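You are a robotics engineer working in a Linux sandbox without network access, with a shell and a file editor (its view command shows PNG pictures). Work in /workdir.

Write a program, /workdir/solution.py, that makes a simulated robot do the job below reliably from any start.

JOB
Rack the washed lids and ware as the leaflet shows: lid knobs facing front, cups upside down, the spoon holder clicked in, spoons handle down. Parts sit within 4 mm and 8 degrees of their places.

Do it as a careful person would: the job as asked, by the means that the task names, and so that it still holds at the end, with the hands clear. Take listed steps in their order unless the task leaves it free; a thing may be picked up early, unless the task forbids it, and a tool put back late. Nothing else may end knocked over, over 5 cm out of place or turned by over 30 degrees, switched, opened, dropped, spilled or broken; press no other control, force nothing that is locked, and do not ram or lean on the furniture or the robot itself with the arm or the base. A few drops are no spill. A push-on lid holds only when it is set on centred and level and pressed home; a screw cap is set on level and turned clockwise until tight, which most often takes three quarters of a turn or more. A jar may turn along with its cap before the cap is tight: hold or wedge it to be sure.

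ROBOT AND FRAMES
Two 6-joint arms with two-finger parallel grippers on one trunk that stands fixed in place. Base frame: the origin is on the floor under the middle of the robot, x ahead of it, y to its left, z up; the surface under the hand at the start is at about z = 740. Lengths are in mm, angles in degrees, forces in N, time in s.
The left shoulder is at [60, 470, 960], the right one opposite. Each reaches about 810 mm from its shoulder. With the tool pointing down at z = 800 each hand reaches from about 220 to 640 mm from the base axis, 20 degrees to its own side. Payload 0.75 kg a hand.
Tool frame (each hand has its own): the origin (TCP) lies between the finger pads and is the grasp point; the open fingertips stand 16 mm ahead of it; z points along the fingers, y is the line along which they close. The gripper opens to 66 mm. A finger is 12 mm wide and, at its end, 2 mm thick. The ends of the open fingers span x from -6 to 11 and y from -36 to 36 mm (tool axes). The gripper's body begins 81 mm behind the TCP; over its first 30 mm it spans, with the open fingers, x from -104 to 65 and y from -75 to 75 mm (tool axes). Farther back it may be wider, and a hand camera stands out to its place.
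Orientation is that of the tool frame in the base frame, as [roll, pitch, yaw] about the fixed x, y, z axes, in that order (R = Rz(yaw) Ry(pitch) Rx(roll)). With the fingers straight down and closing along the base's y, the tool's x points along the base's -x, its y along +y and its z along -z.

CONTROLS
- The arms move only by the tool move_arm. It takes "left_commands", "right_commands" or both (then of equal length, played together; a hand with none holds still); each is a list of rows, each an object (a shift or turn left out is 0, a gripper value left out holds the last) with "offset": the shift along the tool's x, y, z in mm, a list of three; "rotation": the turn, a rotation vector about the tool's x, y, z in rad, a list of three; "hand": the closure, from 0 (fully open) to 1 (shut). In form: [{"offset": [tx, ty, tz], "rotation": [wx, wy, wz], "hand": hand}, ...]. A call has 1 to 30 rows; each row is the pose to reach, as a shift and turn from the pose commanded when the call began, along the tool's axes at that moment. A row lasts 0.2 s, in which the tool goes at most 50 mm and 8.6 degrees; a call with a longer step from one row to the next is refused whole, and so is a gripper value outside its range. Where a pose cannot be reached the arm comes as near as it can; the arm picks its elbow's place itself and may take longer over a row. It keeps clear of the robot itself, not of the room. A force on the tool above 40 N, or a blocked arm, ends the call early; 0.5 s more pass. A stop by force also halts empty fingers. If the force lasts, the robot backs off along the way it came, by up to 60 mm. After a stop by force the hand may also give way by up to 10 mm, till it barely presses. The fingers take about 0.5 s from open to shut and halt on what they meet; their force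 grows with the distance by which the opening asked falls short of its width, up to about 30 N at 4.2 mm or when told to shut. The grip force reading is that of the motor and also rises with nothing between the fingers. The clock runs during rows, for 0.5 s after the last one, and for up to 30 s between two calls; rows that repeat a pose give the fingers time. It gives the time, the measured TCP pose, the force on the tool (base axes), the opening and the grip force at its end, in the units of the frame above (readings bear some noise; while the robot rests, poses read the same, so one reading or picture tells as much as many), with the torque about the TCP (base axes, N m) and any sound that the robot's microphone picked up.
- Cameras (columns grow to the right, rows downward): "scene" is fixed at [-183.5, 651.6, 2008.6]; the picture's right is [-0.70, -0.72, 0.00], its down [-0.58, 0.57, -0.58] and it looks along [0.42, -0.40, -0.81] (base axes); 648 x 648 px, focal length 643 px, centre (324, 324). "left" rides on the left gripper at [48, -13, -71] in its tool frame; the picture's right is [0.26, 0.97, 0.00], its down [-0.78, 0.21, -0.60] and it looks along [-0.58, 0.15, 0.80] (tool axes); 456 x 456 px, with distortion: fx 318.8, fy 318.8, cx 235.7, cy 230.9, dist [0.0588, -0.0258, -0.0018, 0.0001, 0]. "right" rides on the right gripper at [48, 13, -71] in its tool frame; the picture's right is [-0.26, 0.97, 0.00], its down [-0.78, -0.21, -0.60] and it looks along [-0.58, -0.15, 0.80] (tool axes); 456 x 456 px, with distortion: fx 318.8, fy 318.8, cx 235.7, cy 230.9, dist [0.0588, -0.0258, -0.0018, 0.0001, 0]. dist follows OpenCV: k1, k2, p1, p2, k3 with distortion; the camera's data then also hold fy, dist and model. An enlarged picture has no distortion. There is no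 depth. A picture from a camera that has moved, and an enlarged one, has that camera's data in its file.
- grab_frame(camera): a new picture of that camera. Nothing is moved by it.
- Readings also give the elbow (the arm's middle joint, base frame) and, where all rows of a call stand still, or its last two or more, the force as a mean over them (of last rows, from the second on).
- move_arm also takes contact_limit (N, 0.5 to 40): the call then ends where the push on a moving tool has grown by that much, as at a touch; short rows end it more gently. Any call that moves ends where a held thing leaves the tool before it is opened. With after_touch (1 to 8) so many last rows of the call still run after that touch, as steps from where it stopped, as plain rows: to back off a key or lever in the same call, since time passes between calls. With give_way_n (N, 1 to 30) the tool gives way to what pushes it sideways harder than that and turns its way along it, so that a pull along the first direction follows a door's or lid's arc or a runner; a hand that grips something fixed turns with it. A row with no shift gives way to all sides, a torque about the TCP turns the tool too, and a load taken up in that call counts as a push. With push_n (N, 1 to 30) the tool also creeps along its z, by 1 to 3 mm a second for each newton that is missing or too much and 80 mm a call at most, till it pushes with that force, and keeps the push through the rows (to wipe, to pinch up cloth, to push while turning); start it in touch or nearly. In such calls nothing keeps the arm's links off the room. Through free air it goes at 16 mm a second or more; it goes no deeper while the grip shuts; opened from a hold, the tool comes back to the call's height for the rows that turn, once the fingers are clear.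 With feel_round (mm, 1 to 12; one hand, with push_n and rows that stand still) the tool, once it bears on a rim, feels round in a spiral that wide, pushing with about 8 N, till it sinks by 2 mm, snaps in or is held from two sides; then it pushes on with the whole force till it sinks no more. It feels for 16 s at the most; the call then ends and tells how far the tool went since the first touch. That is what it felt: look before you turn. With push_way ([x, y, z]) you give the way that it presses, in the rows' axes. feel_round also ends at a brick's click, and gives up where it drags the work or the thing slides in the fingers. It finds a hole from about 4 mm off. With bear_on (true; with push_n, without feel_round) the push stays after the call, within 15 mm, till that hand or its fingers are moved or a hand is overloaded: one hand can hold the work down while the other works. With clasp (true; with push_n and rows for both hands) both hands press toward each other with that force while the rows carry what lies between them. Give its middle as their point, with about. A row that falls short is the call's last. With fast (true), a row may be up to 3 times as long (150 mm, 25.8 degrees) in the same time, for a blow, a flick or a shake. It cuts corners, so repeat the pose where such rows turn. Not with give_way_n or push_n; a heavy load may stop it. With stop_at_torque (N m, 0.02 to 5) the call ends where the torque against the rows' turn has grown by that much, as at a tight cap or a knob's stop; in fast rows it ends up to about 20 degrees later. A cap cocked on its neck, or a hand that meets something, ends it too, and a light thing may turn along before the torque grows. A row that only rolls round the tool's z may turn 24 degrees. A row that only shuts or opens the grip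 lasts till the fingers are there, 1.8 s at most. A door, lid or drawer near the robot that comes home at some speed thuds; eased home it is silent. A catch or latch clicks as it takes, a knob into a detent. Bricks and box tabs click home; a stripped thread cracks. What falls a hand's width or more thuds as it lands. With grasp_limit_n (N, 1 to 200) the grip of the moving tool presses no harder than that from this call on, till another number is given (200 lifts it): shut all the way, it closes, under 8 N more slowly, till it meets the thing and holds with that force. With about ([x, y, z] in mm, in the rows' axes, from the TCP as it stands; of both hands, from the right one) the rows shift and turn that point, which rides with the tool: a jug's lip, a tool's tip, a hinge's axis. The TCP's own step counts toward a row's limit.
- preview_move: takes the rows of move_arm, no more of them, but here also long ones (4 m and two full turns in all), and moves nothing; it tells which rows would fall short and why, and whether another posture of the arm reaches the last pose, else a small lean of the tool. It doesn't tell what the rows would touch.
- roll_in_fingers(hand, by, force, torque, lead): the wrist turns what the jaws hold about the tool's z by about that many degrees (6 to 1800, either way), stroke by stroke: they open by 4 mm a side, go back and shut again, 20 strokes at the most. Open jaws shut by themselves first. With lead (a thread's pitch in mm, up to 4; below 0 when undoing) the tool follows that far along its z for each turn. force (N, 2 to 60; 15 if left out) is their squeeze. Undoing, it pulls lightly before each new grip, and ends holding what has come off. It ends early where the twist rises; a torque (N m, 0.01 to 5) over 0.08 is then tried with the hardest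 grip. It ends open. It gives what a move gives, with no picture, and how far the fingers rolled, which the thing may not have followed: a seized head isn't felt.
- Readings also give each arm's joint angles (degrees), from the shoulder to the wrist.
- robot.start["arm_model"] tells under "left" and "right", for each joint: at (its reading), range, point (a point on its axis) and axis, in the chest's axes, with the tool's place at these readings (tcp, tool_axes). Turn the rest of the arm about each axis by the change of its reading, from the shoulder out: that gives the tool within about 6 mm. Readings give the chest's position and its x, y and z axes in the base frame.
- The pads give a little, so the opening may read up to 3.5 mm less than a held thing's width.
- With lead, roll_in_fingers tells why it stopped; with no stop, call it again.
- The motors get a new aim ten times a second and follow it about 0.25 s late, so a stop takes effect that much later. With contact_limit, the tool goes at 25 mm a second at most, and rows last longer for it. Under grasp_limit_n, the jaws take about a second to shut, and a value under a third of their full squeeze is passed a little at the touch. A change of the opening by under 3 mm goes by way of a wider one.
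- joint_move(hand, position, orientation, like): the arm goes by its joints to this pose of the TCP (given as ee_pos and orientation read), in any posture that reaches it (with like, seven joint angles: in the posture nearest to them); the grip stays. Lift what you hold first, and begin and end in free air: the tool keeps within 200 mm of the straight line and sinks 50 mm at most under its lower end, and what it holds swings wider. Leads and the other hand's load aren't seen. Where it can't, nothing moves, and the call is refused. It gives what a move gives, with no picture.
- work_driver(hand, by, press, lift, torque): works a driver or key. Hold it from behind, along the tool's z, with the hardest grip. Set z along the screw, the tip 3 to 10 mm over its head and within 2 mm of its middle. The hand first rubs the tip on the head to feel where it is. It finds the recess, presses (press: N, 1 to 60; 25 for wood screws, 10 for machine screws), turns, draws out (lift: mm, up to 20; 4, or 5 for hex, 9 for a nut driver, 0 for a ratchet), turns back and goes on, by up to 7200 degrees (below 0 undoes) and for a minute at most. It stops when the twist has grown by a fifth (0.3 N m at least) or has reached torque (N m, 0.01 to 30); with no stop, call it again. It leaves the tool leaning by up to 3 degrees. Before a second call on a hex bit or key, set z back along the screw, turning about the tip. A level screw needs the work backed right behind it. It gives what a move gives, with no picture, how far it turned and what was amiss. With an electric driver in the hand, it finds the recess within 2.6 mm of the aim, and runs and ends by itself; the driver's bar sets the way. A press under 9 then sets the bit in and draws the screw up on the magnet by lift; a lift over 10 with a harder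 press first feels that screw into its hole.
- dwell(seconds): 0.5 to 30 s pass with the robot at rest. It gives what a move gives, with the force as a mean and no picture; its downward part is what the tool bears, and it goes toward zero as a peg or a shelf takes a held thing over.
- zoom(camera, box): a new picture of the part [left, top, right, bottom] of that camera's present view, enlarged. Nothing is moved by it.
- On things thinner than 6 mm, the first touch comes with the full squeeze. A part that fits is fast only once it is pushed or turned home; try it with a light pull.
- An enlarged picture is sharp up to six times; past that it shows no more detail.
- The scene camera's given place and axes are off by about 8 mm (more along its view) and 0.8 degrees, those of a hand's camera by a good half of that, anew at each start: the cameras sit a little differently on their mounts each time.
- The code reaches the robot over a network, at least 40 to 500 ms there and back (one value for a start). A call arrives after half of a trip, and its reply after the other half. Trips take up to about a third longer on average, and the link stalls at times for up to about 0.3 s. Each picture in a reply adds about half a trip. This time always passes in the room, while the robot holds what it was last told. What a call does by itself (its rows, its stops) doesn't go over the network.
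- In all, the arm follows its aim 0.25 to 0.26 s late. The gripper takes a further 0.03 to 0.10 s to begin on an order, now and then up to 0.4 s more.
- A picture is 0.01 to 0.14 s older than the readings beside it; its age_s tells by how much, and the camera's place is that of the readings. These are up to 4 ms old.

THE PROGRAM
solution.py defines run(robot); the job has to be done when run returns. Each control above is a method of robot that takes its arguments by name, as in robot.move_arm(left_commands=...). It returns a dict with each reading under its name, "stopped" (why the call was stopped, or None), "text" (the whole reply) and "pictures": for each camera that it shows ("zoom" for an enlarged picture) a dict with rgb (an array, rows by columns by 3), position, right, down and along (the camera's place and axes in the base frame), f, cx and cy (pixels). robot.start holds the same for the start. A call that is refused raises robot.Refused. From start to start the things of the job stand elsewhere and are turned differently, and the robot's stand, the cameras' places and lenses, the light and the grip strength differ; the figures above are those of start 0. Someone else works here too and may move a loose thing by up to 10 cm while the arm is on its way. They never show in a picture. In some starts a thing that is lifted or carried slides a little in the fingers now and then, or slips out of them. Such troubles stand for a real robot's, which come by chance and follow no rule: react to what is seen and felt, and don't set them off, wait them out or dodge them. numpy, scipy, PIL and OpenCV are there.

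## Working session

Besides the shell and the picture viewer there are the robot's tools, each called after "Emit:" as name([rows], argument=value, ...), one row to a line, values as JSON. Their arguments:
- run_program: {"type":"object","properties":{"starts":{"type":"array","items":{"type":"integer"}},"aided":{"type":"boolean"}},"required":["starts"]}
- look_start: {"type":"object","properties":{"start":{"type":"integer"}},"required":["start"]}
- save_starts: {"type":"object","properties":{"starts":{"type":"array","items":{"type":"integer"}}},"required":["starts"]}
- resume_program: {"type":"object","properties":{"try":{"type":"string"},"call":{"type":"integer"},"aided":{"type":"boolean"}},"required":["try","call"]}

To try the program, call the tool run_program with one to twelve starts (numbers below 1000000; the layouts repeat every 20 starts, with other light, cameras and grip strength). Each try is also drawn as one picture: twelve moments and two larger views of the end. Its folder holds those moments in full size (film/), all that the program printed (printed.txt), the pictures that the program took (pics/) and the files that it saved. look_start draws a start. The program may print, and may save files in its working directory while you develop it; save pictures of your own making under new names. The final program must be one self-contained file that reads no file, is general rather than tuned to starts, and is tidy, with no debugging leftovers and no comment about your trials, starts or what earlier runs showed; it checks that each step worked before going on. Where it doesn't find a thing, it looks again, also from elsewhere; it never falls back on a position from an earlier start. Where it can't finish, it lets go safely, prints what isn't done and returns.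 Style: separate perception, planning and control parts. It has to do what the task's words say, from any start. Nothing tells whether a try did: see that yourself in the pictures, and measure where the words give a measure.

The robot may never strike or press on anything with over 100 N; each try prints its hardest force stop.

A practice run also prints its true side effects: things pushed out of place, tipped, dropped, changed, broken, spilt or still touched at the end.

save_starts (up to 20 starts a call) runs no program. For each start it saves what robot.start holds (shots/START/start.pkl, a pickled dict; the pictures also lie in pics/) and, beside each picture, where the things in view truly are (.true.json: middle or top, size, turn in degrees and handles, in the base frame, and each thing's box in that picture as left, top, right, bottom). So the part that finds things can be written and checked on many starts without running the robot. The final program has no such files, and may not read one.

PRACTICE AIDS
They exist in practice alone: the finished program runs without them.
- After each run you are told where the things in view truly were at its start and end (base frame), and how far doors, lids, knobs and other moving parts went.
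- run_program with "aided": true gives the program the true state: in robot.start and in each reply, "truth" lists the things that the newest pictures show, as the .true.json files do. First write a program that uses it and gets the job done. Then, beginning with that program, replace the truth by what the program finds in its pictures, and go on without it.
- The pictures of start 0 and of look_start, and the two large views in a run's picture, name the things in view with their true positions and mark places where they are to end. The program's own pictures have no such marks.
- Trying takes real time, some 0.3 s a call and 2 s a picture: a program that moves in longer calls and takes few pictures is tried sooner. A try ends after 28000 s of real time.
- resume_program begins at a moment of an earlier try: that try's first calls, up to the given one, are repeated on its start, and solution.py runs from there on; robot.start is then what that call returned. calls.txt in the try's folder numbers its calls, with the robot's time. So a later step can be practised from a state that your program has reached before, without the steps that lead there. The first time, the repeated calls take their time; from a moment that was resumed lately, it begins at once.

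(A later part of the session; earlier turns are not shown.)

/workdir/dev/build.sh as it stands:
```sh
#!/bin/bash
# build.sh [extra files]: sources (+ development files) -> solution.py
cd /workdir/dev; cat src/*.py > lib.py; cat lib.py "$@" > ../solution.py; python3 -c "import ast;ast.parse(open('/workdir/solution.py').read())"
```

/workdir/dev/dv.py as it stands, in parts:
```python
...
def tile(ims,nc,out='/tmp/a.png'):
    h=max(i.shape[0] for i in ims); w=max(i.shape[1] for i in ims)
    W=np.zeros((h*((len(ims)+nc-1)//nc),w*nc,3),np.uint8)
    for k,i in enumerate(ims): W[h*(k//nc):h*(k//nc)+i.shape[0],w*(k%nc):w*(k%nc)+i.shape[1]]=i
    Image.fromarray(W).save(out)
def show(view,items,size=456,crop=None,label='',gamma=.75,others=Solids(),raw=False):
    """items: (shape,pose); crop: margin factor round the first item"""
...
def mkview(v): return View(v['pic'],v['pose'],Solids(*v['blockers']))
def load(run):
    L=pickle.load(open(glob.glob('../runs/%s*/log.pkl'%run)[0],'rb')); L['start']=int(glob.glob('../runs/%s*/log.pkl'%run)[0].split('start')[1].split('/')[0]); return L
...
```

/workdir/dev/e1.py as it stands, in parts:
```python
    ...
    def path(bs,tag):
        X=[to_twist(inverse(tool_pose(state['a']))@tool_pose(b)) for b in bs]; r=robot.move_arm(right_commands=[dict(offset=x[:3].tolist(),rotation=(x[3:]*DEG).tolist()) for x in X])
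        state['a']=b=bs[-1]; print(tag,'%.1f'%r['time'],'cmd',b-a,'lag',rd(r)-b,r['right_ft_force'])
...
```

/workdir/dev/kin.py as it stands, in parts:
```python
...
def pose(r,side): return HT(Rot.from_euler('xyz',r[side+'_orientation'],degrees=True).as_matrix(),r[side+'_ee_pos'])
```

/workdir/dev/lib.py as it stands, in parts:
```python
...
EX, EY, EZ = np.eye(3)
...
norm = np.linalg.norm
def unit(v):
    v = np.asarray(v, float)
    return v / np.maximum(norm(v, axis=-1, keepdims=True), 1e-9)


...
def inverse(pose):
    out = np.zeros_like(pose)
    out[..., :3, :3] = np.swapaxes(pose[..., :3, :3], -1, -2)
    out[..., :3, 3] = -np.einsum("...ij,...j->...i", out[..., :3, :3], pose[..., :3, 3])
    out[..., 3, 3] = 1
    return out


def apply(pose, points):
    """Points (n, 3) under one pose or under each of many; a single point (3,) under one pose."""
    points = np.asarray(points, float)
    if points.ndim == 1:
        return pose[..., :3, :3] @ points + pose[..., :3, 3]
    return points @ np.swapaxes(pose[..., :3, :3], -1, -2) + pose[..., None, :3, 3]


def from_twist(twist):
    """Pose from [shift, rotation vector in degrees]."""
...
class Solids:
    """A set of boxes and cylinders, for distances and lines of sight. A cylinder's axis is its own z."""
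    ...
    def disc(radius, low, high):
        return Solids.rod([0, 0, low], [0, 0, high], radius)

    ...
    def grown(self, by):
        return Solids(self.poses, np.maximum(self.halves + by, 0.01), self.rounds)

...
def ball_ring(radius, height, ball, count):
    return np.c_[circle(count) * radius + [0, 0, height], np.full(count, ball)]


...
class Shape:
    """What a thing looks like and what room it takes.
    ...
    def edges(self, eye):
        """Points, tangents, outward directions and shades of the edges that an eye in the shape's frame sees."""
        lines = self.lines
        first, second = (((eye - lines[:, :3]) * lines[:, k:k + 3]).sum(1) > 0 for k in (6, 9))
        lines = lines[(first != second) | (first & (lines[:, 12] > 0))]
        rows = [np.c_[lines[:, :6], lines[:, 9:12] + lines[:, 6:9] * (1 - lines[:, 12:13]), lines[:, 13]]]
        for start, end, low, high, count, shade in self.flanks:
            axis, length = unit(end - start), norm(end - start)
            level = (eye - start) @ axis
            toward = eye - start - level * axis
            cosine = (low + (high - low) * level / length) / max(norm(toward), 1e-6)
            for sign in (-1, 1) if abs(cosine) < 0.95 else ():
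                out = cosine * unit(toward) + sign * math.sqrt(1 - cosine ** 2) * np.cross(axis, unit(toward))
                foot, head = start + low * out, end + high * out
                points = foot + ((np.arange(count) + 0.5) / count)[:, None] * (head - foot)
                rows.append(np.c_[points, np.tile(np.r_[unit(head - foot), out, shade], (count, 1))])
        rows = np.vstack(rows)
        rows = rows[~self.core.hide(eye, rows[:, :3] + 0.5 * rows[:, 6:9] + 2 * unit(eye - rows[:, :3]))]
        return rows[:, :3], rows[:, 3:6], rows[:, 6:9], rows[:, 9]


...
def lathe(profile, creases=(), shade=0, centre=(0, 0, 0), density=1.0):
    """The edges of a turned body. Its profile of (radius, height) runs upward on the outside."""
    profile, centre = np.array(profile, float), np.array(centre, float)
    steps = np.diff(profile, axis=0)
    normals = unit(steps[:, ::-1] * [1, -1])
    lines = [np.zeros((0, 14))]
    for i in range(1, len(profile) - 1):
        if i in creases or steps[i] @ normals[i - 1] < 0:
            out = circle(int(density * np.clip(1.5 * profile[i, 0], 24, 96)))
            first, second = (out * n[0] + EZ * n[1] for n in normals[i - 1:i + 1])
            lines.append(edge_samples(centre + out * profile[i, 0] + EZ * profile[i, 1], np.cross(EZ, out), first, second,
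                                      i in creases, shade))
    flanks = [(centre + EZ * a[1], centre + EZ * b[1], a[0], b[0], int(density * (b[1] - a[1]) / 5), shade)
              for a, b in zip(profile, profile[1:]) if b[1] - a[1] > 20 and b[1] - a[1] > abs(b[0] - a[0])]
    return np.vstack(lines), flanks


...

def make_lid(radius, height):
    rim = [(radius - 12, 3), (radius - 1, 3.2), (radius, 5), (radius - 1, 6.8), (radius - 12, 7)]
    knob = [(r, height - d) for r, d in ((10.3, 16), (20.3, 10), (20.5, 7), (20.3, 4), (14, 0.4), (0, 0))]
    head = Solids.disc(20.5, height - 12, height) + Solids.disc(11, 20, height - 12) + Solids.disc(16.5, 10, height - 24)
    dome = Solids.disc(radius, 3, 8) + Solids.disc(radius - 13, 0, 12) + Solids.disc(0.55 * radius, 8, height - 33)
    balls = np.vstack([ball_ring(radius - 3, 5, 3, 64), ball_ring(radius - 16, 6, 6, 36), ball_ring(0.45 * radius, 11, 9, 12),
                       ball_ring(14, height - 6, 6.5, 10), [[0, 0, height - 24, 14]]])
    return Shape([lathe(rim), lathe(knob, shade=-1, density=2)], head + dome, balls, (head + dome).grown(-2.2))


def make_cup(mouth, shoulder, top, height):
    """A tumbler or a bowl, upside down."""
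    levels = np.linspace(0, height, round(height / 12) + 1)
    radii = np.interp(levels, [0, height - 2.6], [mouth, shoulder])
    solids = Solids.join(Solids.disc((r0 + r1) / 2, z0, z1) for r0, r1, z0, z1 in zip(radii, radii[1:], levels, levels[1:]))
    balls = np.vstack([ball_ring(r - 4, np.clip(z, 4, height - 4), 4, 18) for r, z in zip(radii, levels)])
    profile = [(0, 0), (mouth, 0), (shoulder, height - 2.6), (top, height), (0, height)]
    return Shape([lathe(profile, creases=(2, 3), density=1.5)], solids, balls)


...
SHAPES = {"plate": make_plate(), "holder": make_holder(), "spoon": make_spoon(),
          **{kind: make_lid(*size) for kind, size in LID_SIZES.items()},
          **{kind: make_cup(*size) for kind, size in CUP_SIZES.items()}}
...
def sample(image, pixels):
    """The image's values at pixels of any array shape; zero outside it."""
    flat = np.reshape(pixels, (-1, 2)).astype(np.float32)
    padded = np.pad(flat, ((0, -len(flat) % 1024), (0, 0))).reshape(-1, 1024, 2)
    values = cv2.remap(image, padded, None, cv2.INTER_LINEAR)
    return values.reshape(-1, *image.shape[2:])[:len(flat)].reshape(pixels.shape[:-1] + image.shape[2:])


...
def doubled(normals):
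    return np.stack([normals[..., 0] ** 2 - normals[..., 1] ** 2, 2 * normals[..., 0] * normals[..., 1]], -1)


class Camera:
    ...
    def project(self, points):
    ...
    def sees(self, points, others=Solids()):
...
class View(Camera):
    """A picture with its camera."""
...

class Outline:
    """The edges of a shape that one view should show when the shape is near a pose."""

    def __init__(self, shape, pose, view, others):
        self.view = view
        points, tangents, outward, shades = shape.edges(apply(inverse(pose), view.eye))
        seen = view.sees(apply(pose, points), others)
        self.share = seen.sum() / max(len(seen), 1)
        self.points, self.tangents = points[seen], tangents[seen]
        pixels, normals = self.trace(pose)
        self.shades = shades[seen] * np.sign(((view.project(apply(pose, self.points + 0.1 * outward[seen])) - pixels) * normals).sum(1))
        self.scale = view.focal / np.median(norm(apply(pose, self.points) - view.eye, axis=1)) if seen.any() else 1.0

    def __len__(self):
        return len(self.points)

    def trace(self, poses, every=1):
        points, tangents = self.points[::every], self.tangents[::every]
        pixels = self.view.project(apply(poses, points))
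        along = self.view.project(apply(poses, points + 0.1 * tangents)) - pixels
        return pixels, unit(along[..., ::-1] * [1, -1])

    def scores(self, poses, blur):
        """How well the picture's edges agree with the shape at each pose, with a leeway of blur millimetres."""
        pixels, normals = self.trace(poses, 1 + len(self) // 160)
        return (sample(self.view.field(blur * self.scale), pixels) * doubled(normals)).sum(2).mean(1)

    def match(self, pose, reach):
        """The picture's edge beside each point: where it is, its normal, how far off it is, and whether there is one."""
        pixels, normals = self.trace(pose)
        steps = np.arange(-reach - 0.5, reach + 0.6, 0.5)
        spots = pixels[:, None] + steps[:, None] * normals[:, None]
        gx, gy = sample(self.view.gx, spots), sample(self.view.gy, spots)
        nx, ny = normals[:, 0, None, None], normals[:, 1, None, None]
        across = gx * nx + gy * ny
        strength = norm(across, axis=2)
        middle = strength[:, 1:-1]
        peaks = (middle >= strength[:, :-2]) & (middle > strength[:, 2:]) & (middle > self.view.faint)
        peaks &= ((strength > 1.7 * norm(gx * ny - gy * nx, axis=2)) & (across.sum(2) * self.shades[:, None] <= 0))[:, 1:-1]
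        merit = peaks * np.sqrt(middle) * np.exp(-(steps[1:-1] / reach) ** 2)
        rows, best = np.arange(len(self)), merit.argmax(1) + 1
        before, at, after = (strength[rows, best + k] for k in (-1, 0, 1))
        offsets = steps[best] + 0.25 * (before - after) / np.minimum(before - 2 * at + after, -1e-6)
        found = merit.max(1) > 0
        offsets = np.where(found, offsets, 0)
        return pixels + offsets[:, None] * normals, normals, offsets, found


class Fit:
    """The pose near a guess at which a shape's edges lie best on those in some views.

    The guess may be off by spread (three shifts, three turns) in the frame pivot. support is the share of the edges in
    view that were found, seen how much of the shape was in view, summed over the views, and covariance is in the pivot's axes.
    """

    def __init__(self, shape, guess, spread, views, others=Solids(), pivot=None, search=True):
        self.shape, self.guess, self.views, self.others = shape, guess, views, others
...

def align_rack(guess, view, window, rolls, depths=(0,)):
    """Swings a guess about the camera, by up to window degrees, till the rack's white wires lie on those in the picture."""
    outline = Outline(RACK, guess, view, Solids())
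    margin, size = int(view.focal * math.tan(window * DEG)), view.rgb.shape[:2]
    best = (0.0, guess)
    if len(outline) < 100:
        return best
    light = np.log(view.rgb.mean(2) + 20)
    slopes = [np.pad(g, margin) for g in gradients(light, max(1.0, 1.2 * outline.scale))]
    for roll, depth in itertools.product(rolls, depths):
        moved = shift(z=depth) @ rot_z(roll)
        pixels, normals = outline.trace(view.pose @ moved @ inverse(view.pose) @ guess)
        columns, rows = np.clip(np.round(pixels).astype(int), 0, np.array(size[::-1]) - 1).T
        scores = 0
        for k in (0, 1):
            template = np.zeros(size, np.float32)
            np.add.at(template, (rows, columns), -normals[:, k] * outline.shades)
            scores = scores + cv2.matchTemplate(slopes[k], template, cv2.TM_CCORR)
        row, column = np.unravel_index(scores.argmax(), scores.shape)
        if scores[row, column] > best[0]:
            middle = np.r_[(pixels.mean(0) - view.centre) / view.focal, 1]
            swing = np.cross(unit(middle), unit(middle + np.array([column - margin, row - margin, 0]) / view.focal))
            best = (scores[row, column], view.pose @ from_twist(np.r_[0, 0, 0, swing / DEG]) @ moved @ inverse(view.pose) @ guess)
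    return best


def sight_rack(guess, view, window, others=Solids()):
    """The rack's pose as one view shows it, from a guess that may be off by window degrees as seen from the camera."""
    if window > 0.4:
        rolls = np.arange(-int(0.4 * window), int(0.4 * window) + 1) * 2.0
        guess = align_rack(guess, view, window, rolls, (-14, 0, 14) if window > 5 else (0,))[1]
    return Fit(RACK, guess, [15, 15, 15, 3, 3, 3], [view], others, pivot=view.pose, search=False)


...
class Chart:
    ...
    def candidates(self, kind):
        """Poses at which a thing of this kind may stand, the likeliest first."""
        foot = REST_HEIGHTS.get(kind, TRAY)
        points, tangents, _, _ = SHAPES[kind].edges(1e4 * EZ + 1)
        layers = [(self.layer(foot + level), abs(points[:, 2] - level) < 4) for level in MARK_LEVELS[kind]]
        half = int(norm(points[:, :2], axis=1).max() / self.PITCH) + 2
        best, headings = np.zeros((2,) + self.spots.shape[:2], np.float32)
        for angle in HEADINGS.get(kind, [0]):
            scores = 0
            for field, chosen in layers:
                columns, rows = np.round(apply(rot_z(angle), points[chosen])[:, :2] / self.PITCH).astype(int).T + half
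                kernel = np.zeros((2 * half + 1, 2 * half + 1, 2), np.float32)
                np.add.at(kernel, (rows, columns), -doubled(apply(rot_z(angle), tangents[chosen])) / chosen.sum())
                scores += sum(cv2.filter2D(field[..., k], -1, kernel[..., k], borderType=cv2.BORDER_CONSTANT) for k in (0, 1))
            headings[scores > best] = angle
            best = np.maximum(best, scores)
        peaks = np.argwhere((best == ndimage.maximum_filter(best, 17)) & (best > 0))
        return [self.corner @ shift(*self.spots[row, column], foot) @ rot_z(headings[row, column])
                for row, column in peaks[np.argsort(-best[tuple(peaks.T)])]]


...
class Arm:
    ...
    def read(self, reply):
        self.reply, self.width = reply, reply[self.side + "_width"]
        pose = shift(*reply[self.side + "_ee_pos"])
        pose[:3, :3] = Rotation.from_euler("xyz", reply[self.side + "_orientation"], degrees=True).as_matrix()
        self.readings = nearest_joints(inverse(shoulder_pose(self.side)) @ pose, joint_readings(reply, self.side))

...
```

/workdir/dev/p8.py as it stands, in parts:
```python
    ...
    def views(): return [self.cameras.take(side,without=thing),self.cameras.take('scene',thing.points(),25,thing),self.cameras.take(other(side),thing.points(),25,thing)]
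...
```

View /tmp/a.png

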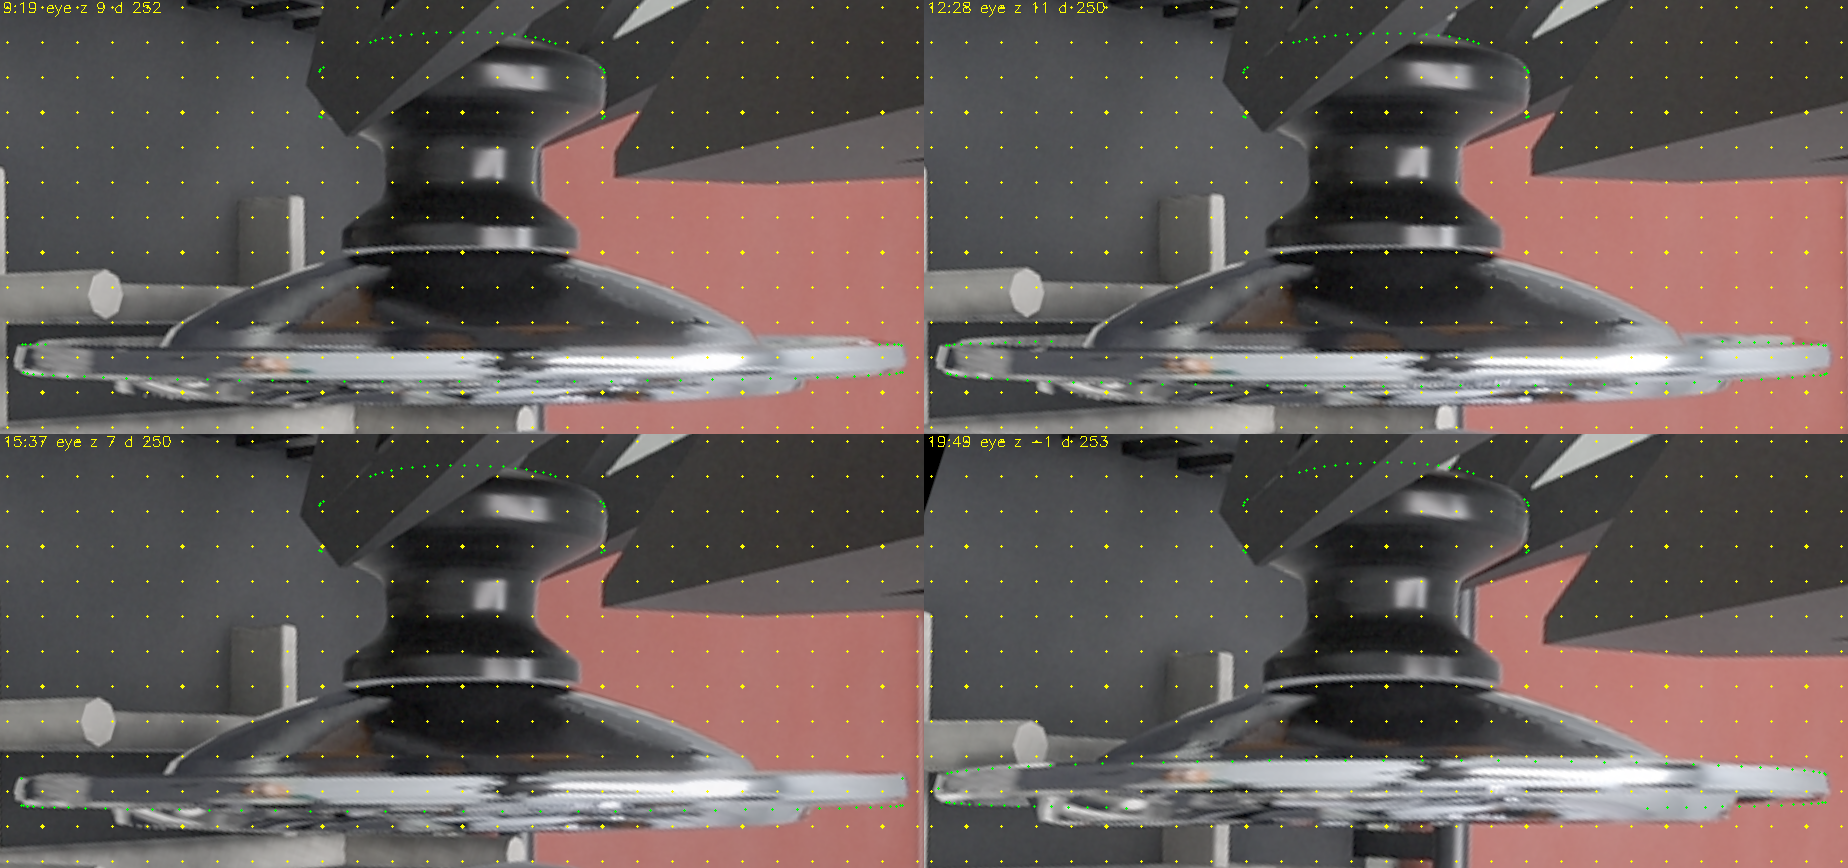

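```bash
cd /workdir/dev; cp lib.py /tmp/lib_old.py; python3 - <<'E'
p='src/30_things.py'; s=open(p).read()
s=s.replace('''        """Points, tangents, outward directions and shades of the edges that an eye in the shape's frame sees."""
        lines = self.lines
        first, second = (((eye - lines[:, :3]) * lines[:, k:k + 3]).sum(1) > 0 for k in (6, 9))
        lines = lines[(first != second) | (first & (lines[:, 12] > 0))]
        rows = [np.c_[lines[:, :6], lines[:, 9:12] + lines[:, 6:9] * (1 - lines[:, 12:13]), lines[:, 13]]]''','''        """The edges that an eye in the shape's frame sees: points, tangents, outward directions, shades, and which are outline."""
        lines = self.lines
        first, second = (((eye - lines[:, :3]) * lines[:, k:k + 3]).sum(1) > 0 for k in (6, 9))
        outward = lines[:, 9:12] + lines[:, 6:9] * (1 - lines[:, 12:13] * (first == second)[:, None])
        rows = [np.c_[lines[:, :6], outward, lines[:, 13], first != second][(first != second) | (first & (lines[:, 12] > 0))]]''')
s=s.replace("np.tile(np.r_[unit(head - foot), out, shade], (count, 1))","np.tile(np.r_[unit(head - foot), np.cross(unit(head - foot), np.cross(out, axis)), shade, 1], (count, 1))")
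s=s.replace("        return rows[:, :3], rows[:, 3:6], rows[:, 6:9], rows[:, 9]\n","        return rows[:, :3], rows[:, 3:6], rows[:, 6:9], rows[:, 9], rows[:, 10]\n")
s=s.replace('''    flanks = [(centre + EZ * a[1], centre + EZ * b[1], a[0], b[0], int(density * (b[1] - a[1]) / 5), shade)
              for a, b in zip(profile, profile[1:]) if b[1] - a[1] > 20 and b[1] - a[1] > abs(b[0] - a[0])]''','''    flanks = [(centre + EZ * a[1], centre + EZ * b[1], a[0], b[0], round(density * norm(b - a) / 5), shade)
              for a, b in zip(profile, profile[1:]) if b[1] - a[1] > 1.5 and density * norm(b - a) > 4]''')
a=s.index('def make_lid'); b=s.index('def make_cup')
s=s[:a]+'''def make_lid(radius, height):
    rim = [(radius - 12, 2.8), (radius - 0.6, 2.9), (radius, 5), (radius - 0.6, 6.9), (radius - 12, 7)]
    lip = [(radius - 20, 0), (radius - 14, 0.1), (radius - 14, 2.8)]
    dome = [(radius - 20, 7)] + [(r, 9 + (height - 39) * (1 - (r * r - 280) / ((radius - 21.5) ** 2 - 280)))
                                 for r in np.linspace(radius - 21.5, 16.7, 4)]
    knob = [(r, height - d) for r, d in ((16.7, 29.7), (16.7, 25.7), (11, 21), (11, 14.4), (20.3, 8.8), (20.5, 6), (20.2, 3.6), (14, 0.9), (0, 0))]
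    head = Solids.disc(20.5, height - 10.5, height - 1) + Solids.disc(11, 20, height - 10) + Solids.disc(16.7, 10, height - 24)
    steel = Solids.disc(radius, 2.8, 7) + Solids.disc(radius - 14, 0, 7) + Solids.disc(radius - 22, 5, 11) + Solids.disc(0.5 * radius, 8, height - 33)
    balls = np.vstack([ball_ring(radius - 2.2, 5, 2.2, 72), ball_ring(radius - 17.5, 3.5, 3.5, 36), ball_ring(0.45 * radius, 9, 8, 12),
                       ball_ring(14, height - 6, 6.5, 10), [[0, 0, height - 24, 14]]])
    return Shape([lathe(rim), lathe(lip), lathe(dome), lathe(knob, shade=-1, density=2)], head + steel, balls, (head + steel).grown(-1.2))


'''+s[b:]
s=s.replace("points, tangents, _, _ = SHAPES","points, tangents, *_ = SHAPES")
open(p,'w').write(s)
p='src/45_finding.py'; s=open(p).read(); s=s.replace("points, tangents, _, _ = SHAPES","points, tangents, *_ = SHAPES"); open(p,'w').write(s)

p='src/40_perception.py'; s=open(p).read()
a=s.index('class Outline:'); b=s.index('    def match(self')
s=s[:a]+'''class Outline:
    """The edges of a shape that one view should show when the shape is near a pose."""

    def __init__(self, shape, pose, view, others):
        self.view = view
        points, tangents, outward, shades, outmost = shape.edges(apply(inverse(pose), view.eye))
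        seen = view.sees(apply(pose, points), others)
        self.share = seen.sum() / max(len(seen), 1)
        self.points, self.tangents = points[seen], tangents[seen]
        pixels, normals = self.trace(pose)
        signs = np.sign(((view.project(apply(pose, self.points + 0.1 * outward[seen])) - pixels) * normals).sum(1))
        self.shades, self.outs = shades[seen] * signs, outmost[seen] * (shades[seen] == 0) * signs
        self.distance = np.median(norm(apply(pose, self.points) - view.eye, axis=1)) if seen.any() else 1000.0
        self.scale = view.focal / self.distance

    def __len__(self):
        return len(self.points)

    def trace(self, poses, every=1):
        points, tangents = self.points[::every], self.tangents[::every]
        pixels = self.view.project(apply(poses, points))
        along = self.view.project(apply(poses, points + 0.1 * tangents)) - pixels
        return pixels, unit(along[..., ::-1] * [1, -1])

    def scores(self, poses, blur):
        """How well the picture's edges agree with the shape at each pose, with a leeway of blur millimetres.

        An edge just outside the outline counts against a pose: the outline then lies on something that the steel mirrors.
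        """
        every = 1 + len(self) // 160
        pixels, normals = self.trace(poses, every)
        field, ways = self.view.field(blur * self.scale), doubled(normals)
        outside = pixels + normals * self.outs[::every, None] * max((1.6 + 1.6 * blur) * self.scale, 3.0)
        beyond = np.maximum((sample(field, outside) * ways).sum(-1), 0) * abs(self.outs[::every])
        return ((sample(field, pixels) * ways).sum(-1) - OUTSIDE * beyond).mean(-1)

'''+s[b:]
a=s.index('class Fit:'); b=s.index('def align_rack')
s=s[:a]+'''OUTSIDE = 0.6


class Fit:
    """The pose near a guess at which a shape's edges lie best on those in some views.

    The guess may be off by spread (three shifts, three turns) in the frame pivot, and each camera a little off its place.
    support is the share of the edges in view that were found, seen how much of the shape was in view, summed over the
    views, and covariance is in the pivot's axes.
    """

    def __init__(self, shape, guess, spread, views, others=Solids(), pivot=None, search=True, leeway=1.0):
        self.shape, self.guess, self.views, self.others, self.leeway = shape, guess, views, others, leeway
        self.spread = np.maximum(np.array(spread, float), 1e-3)
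        self.pivot = guess if pivot is None else pivot
        reaches = (2.5, 2.0, 1.2, 0.9) if search else (5.0, 4.0, 3.0, 2.0, 1.5, 1.0)
        results = [self.refine(start, reaches) for start in (self.search() if search else [np.zeros(6)])]
        self.score, self.twist, self.covariance, self.supports, shares = max(results, key=lambda result: result[0])
        self.pose, self.seen = self.pose_at(self.twist), float(np.sum(shares))
        self.support = float(np.dot(self.supports, shares)) / max(self.seen, 1e-6)

    def pose_at(self, twists):
        return self.pivot @ from_twist(twists) @ inverse(self.pivot) @ self.guess

    def outlines(self, twist):
        outlines = {k: Outline(self.shape, self.pose_at(twist), view, self.others) for k, view in enumerate(self.views)}
        return {k: outline for k, outline in outlines.items() if len(outline) >= 12}

    def unlikelihood(self, twists):
        return 0.012 * np.log1p((twists / self.spread) ** 2).sum(-1)

    def search(self):
        """Tries many poses, keeps the best and scatters new ones ever closer round them. Gives a few that differ."""
        random = np.random.default_rng(0)
        twists = random.normal(size=(1500, 6)) * self.spread * random.choice([0.3, 0.6, 1.0, 1.6], (1500, 1))
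        best, levers = np.zeros((1, 6)), np.array([1, 1, 1, 0.8, 0.8, 0.8])
        for blur, scatter in ((2.4, 0.35), (1.4, 0.25), (0.9, 0.15), (0.7, 0.0)):
            poses, outlines = self.pose_at(twists), self.outlines(best[0]).values()
            scores = sum(o.scores(poses, blur) * o.share for o in outlines) / max(sum(o.share for o in outlines), 1e-6)
            ranked, best = twists[np.argsort(self.unlikelihood(twists) - scores)], []
            while len(ranked) and len(best) < 20:
                best.append(ranked[0])
                ranked = ranked[norm((ranked - ranked[0]) * levers, axis=1) > (1.0 if scatter else 2.0)]
            steps = random.normal(size=(35 * len(best), 6)) * np.minimum(self.spread, 8) * scatter
            twists = np.vstack([best, np.repeat(best, 35, 0) + steps * random.choice([0.4, 1.0], (len(steps), 1))])
        return best[:4]

    def refine(self, twist, reaches):
        """Matches edges and solves for the pose and the cameras' shifts, within ever fewer millimetres."""
        values = np.r_[twist, np.zeros(3 * len(self.views))]
        distances = np.array([norm(view.eye - self.guess[:3, 3]) for view in self.views])
        spreads = np.r_[self.spread, np.outer(0.003 * np.minimum(distances, 400) * self.leeway + 1e-3, [1, 1, 3]).ravel()]

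        def seen_from(k, values):
            moved = np.zeros(values.shape[:-1] + (6,))
            moved[..., :3] = values[..., 6 + 3 * k:9 + 3 * k] @ self.views[k].pose[:3, :3].T
            return from_twist(moved) @ self.pose_at(values[..., :6])

        for step, reach in enumerate(reaches):
            outlines = self.outlines(values[:6]) if step % 2 == 0 else outlines
            pixels = {k: reach * max(1.5, 0.8 * o.scale) for k, o in outlines.items()}
            matches = {k: o.match(seen_from(k, values), pixels[k]) for k, o in outlines.items()}
            for _ in range(2):
                information, pull = np.diag(spreads ** -2), values / spreads ** 2
                for k, (targets, normals, _, found) in matches.items():
                    outline, varied = outlines[k], np.r_[:6, 6 + 3 * k:9 + 3 * k]
                    poses = seen_from(k, values + np.vstack([np.zeros(len(values)), 0.01 * np.eye(len(values))[varied]]))
                    errors = ((outline.view.project(apply(poses, outline.points)) - targets) * normals).sum(2)[:, found]
                    slopes = (errors[1:] - errors[0]) / 0.01
                    weights = 1 / (1 + (errors[0] / (0.35 * pixels[k])) ** 2) / max(1.2, 0.8 * outline.scale) ** 2
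                    information[np.ix_(varied, varied)] += (slopes * weights) @ slopes.T
                    pull[varied] += (slopes * weights) @ errors[0]
                covariance = np.linalg.inv(information)
                values = values - covariance @ pull
        shares = [outline.share for outline in outlines.values()]
        score = sum(o.scores(seen_from(k, values), 0.5) * o.share for k, o in outlines.items()) / max(sum(shares), 1e-6)
        score -= self.unlikelihood(values[:6]) + 0.004 * ((values[6:] / spreads[6:]) ** 2).sum()
        return score, values[:6], covariance[:6, :6], [match[3].mean() for match in matches.values()], shares


'''+s[b:]
s=s.replace("[view], others, pivot=view.pose, search=False)","[view], others, pivot=view.pose, search=False, leeway=0.0)")
open(p,'w').write(s)
E
./build.sh; cat > b1.py <<'E'
"""b1.py RUN [ids]: repeats logged fits from disturbed guesses; prints the scatter"""
import sys,os
from dv import *
import lib
if os.environ.get('OLD'):
    sys.path.insert(0,'/tmp'); import lib_old as M
else: M=lib
if os.environ.get('SET'): exec(os.environ['SET'],M.__dict__)
run=sys.argv[1]; L=load(run); ids=list(map(int,sys.argv[2:])) or [i for i,f in enumerate(L['fits']) if f['kind']!='rack']
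rnd=np.random.default_rng(0); ims=[]; tot=[]; t0=time.time(); n=0
for i in ids:
    f=L['fits'][i]; V=[M.View(L['views'][v]['pic'],L['views'][v]['pose'],M.Solids(*L['views'][v]['blockers'])) for v in f['views']]
    pv=f['guess'] if f['pivot'] is None else f['pivot']; sp=np.array(f['spread'],float); R=[]; sh=M.SHAPES[f['kind']]
    for k in range(5):
        g=pv@from_twist(rnd.normal(size=6)*sp*.7*(k>0))@inverse(pv)@(f['pose'] if k else f['guess'])
        R.append(M.Fit(sh,g,sp,V,M.Solids(*f['others']),f['pivot'] if f['pivot'] is not None else None)); n+=1
    lever=40 if f['kind'] in('spoon','holder','tumbler') else 50
    K=np.array([np.r_[apply(r.pose,[0,0,0]),apply(r.pose,[lever,0,0] if f['kind'] in('spoon',) else [0,0,lever])] for r in R]); m=np.median(K,0); d=np.maximum(norm((K-m)[:,:3],axis=1),norm((K-m)[:,3:],axis=1)); tot+=list(d)
    b=R[d.argmin()]
    if d.max()>1 or os.environ.get('ALL'): print(i,f['kind'],'dev',d.round(1),'sup',np.array([r.support for r in R]),'moved %.1f'%norm(b.pose[:3,3]-f['pose'][:3,3]))
    if len(sys.argv)>2: ims+=[show(mkview(L['views'][v]),[(SHAPES[f['kind']],b.pose)],size=450,crop=1.3,label='f%d v%d'%(i,v),others=Solids(*f['others'])) for v in f['views']]
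tot=np.array(tot); print(run,'>1mm %.2f >2mm %.2f  %.2fs/fit'%((tot>1).mean(),(tot>2).mean(),(time.time()-t0)/n))
if ims: tile(ims,int(os.environ.get('NC',3)))
E
OLD=1 python3 b1.py 022 | tail -1 & python3 b1.py 022; wait
```

```text
022 >1mm 0.03 >2mm 0.01  0.26s/fit
16 small lid dev [0.4 0.3 1.2 0.2 0.5] sup [0.89 0.91 0.85 0.87 0.86] moved 0.4
20 small lid dev [1.  0.9 0.1 0.2 0.2] sup [0.8  0.78 0.82 0.82 0.84] moved 0.4
022 >1mm 0.02 >2mm 0.00  0.48s/fit
```

```bash
cd /workdir; ls dev dev/src; wc -l dev/src/*.py; ls /workdir
```

```text
dev:
C0.pkl
C15.pkl
C2.pkl
b1.py
base0.py
base1.py
build.sh
cal.pkl
d1.py
d2.py
dbg.py
dv.py
e1.py
e2.py
f1.py
f2.py
f3.py
g1.py
g2.py
g3.py
k1.pkl
k1.py
k2.py
kin.py
lib.py
logm.py
m1.py
m2.py
mk.py
mont.py
p1.py
p2.py
p3.py
p4.py
p5.py
p6.py
p7.py
p8.py
prof.py
rk0.py
rk1.pkl
rk1.py
rk2.pkl
rk2.py
rk3.pkl
rk3.py
s1.py
sf.py
side.py
src
t1.py
vlib.py
x1.py
x2.py

dev/src:
10_geometry.py
20_robot.py
30_things.py
40_perception.py
45_finding.py
50_planning.py
55_grips.py
60_control.py
70_job.py
  210 dev/src/10_geometry.py
  125 dev/src/20_robot.py
  217 dev/src/30_things.py
  322 dev/src/40_perception.py
   68 dev/src/45_finding.py
  218 dev/src/50_planning.py
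  123 dev/src/55_grips.py
  172 dev/src/60_control.py
  282 dev/src/70_job.py
 1737 total
dev
pics
runs
shots
solution.py
start0
```

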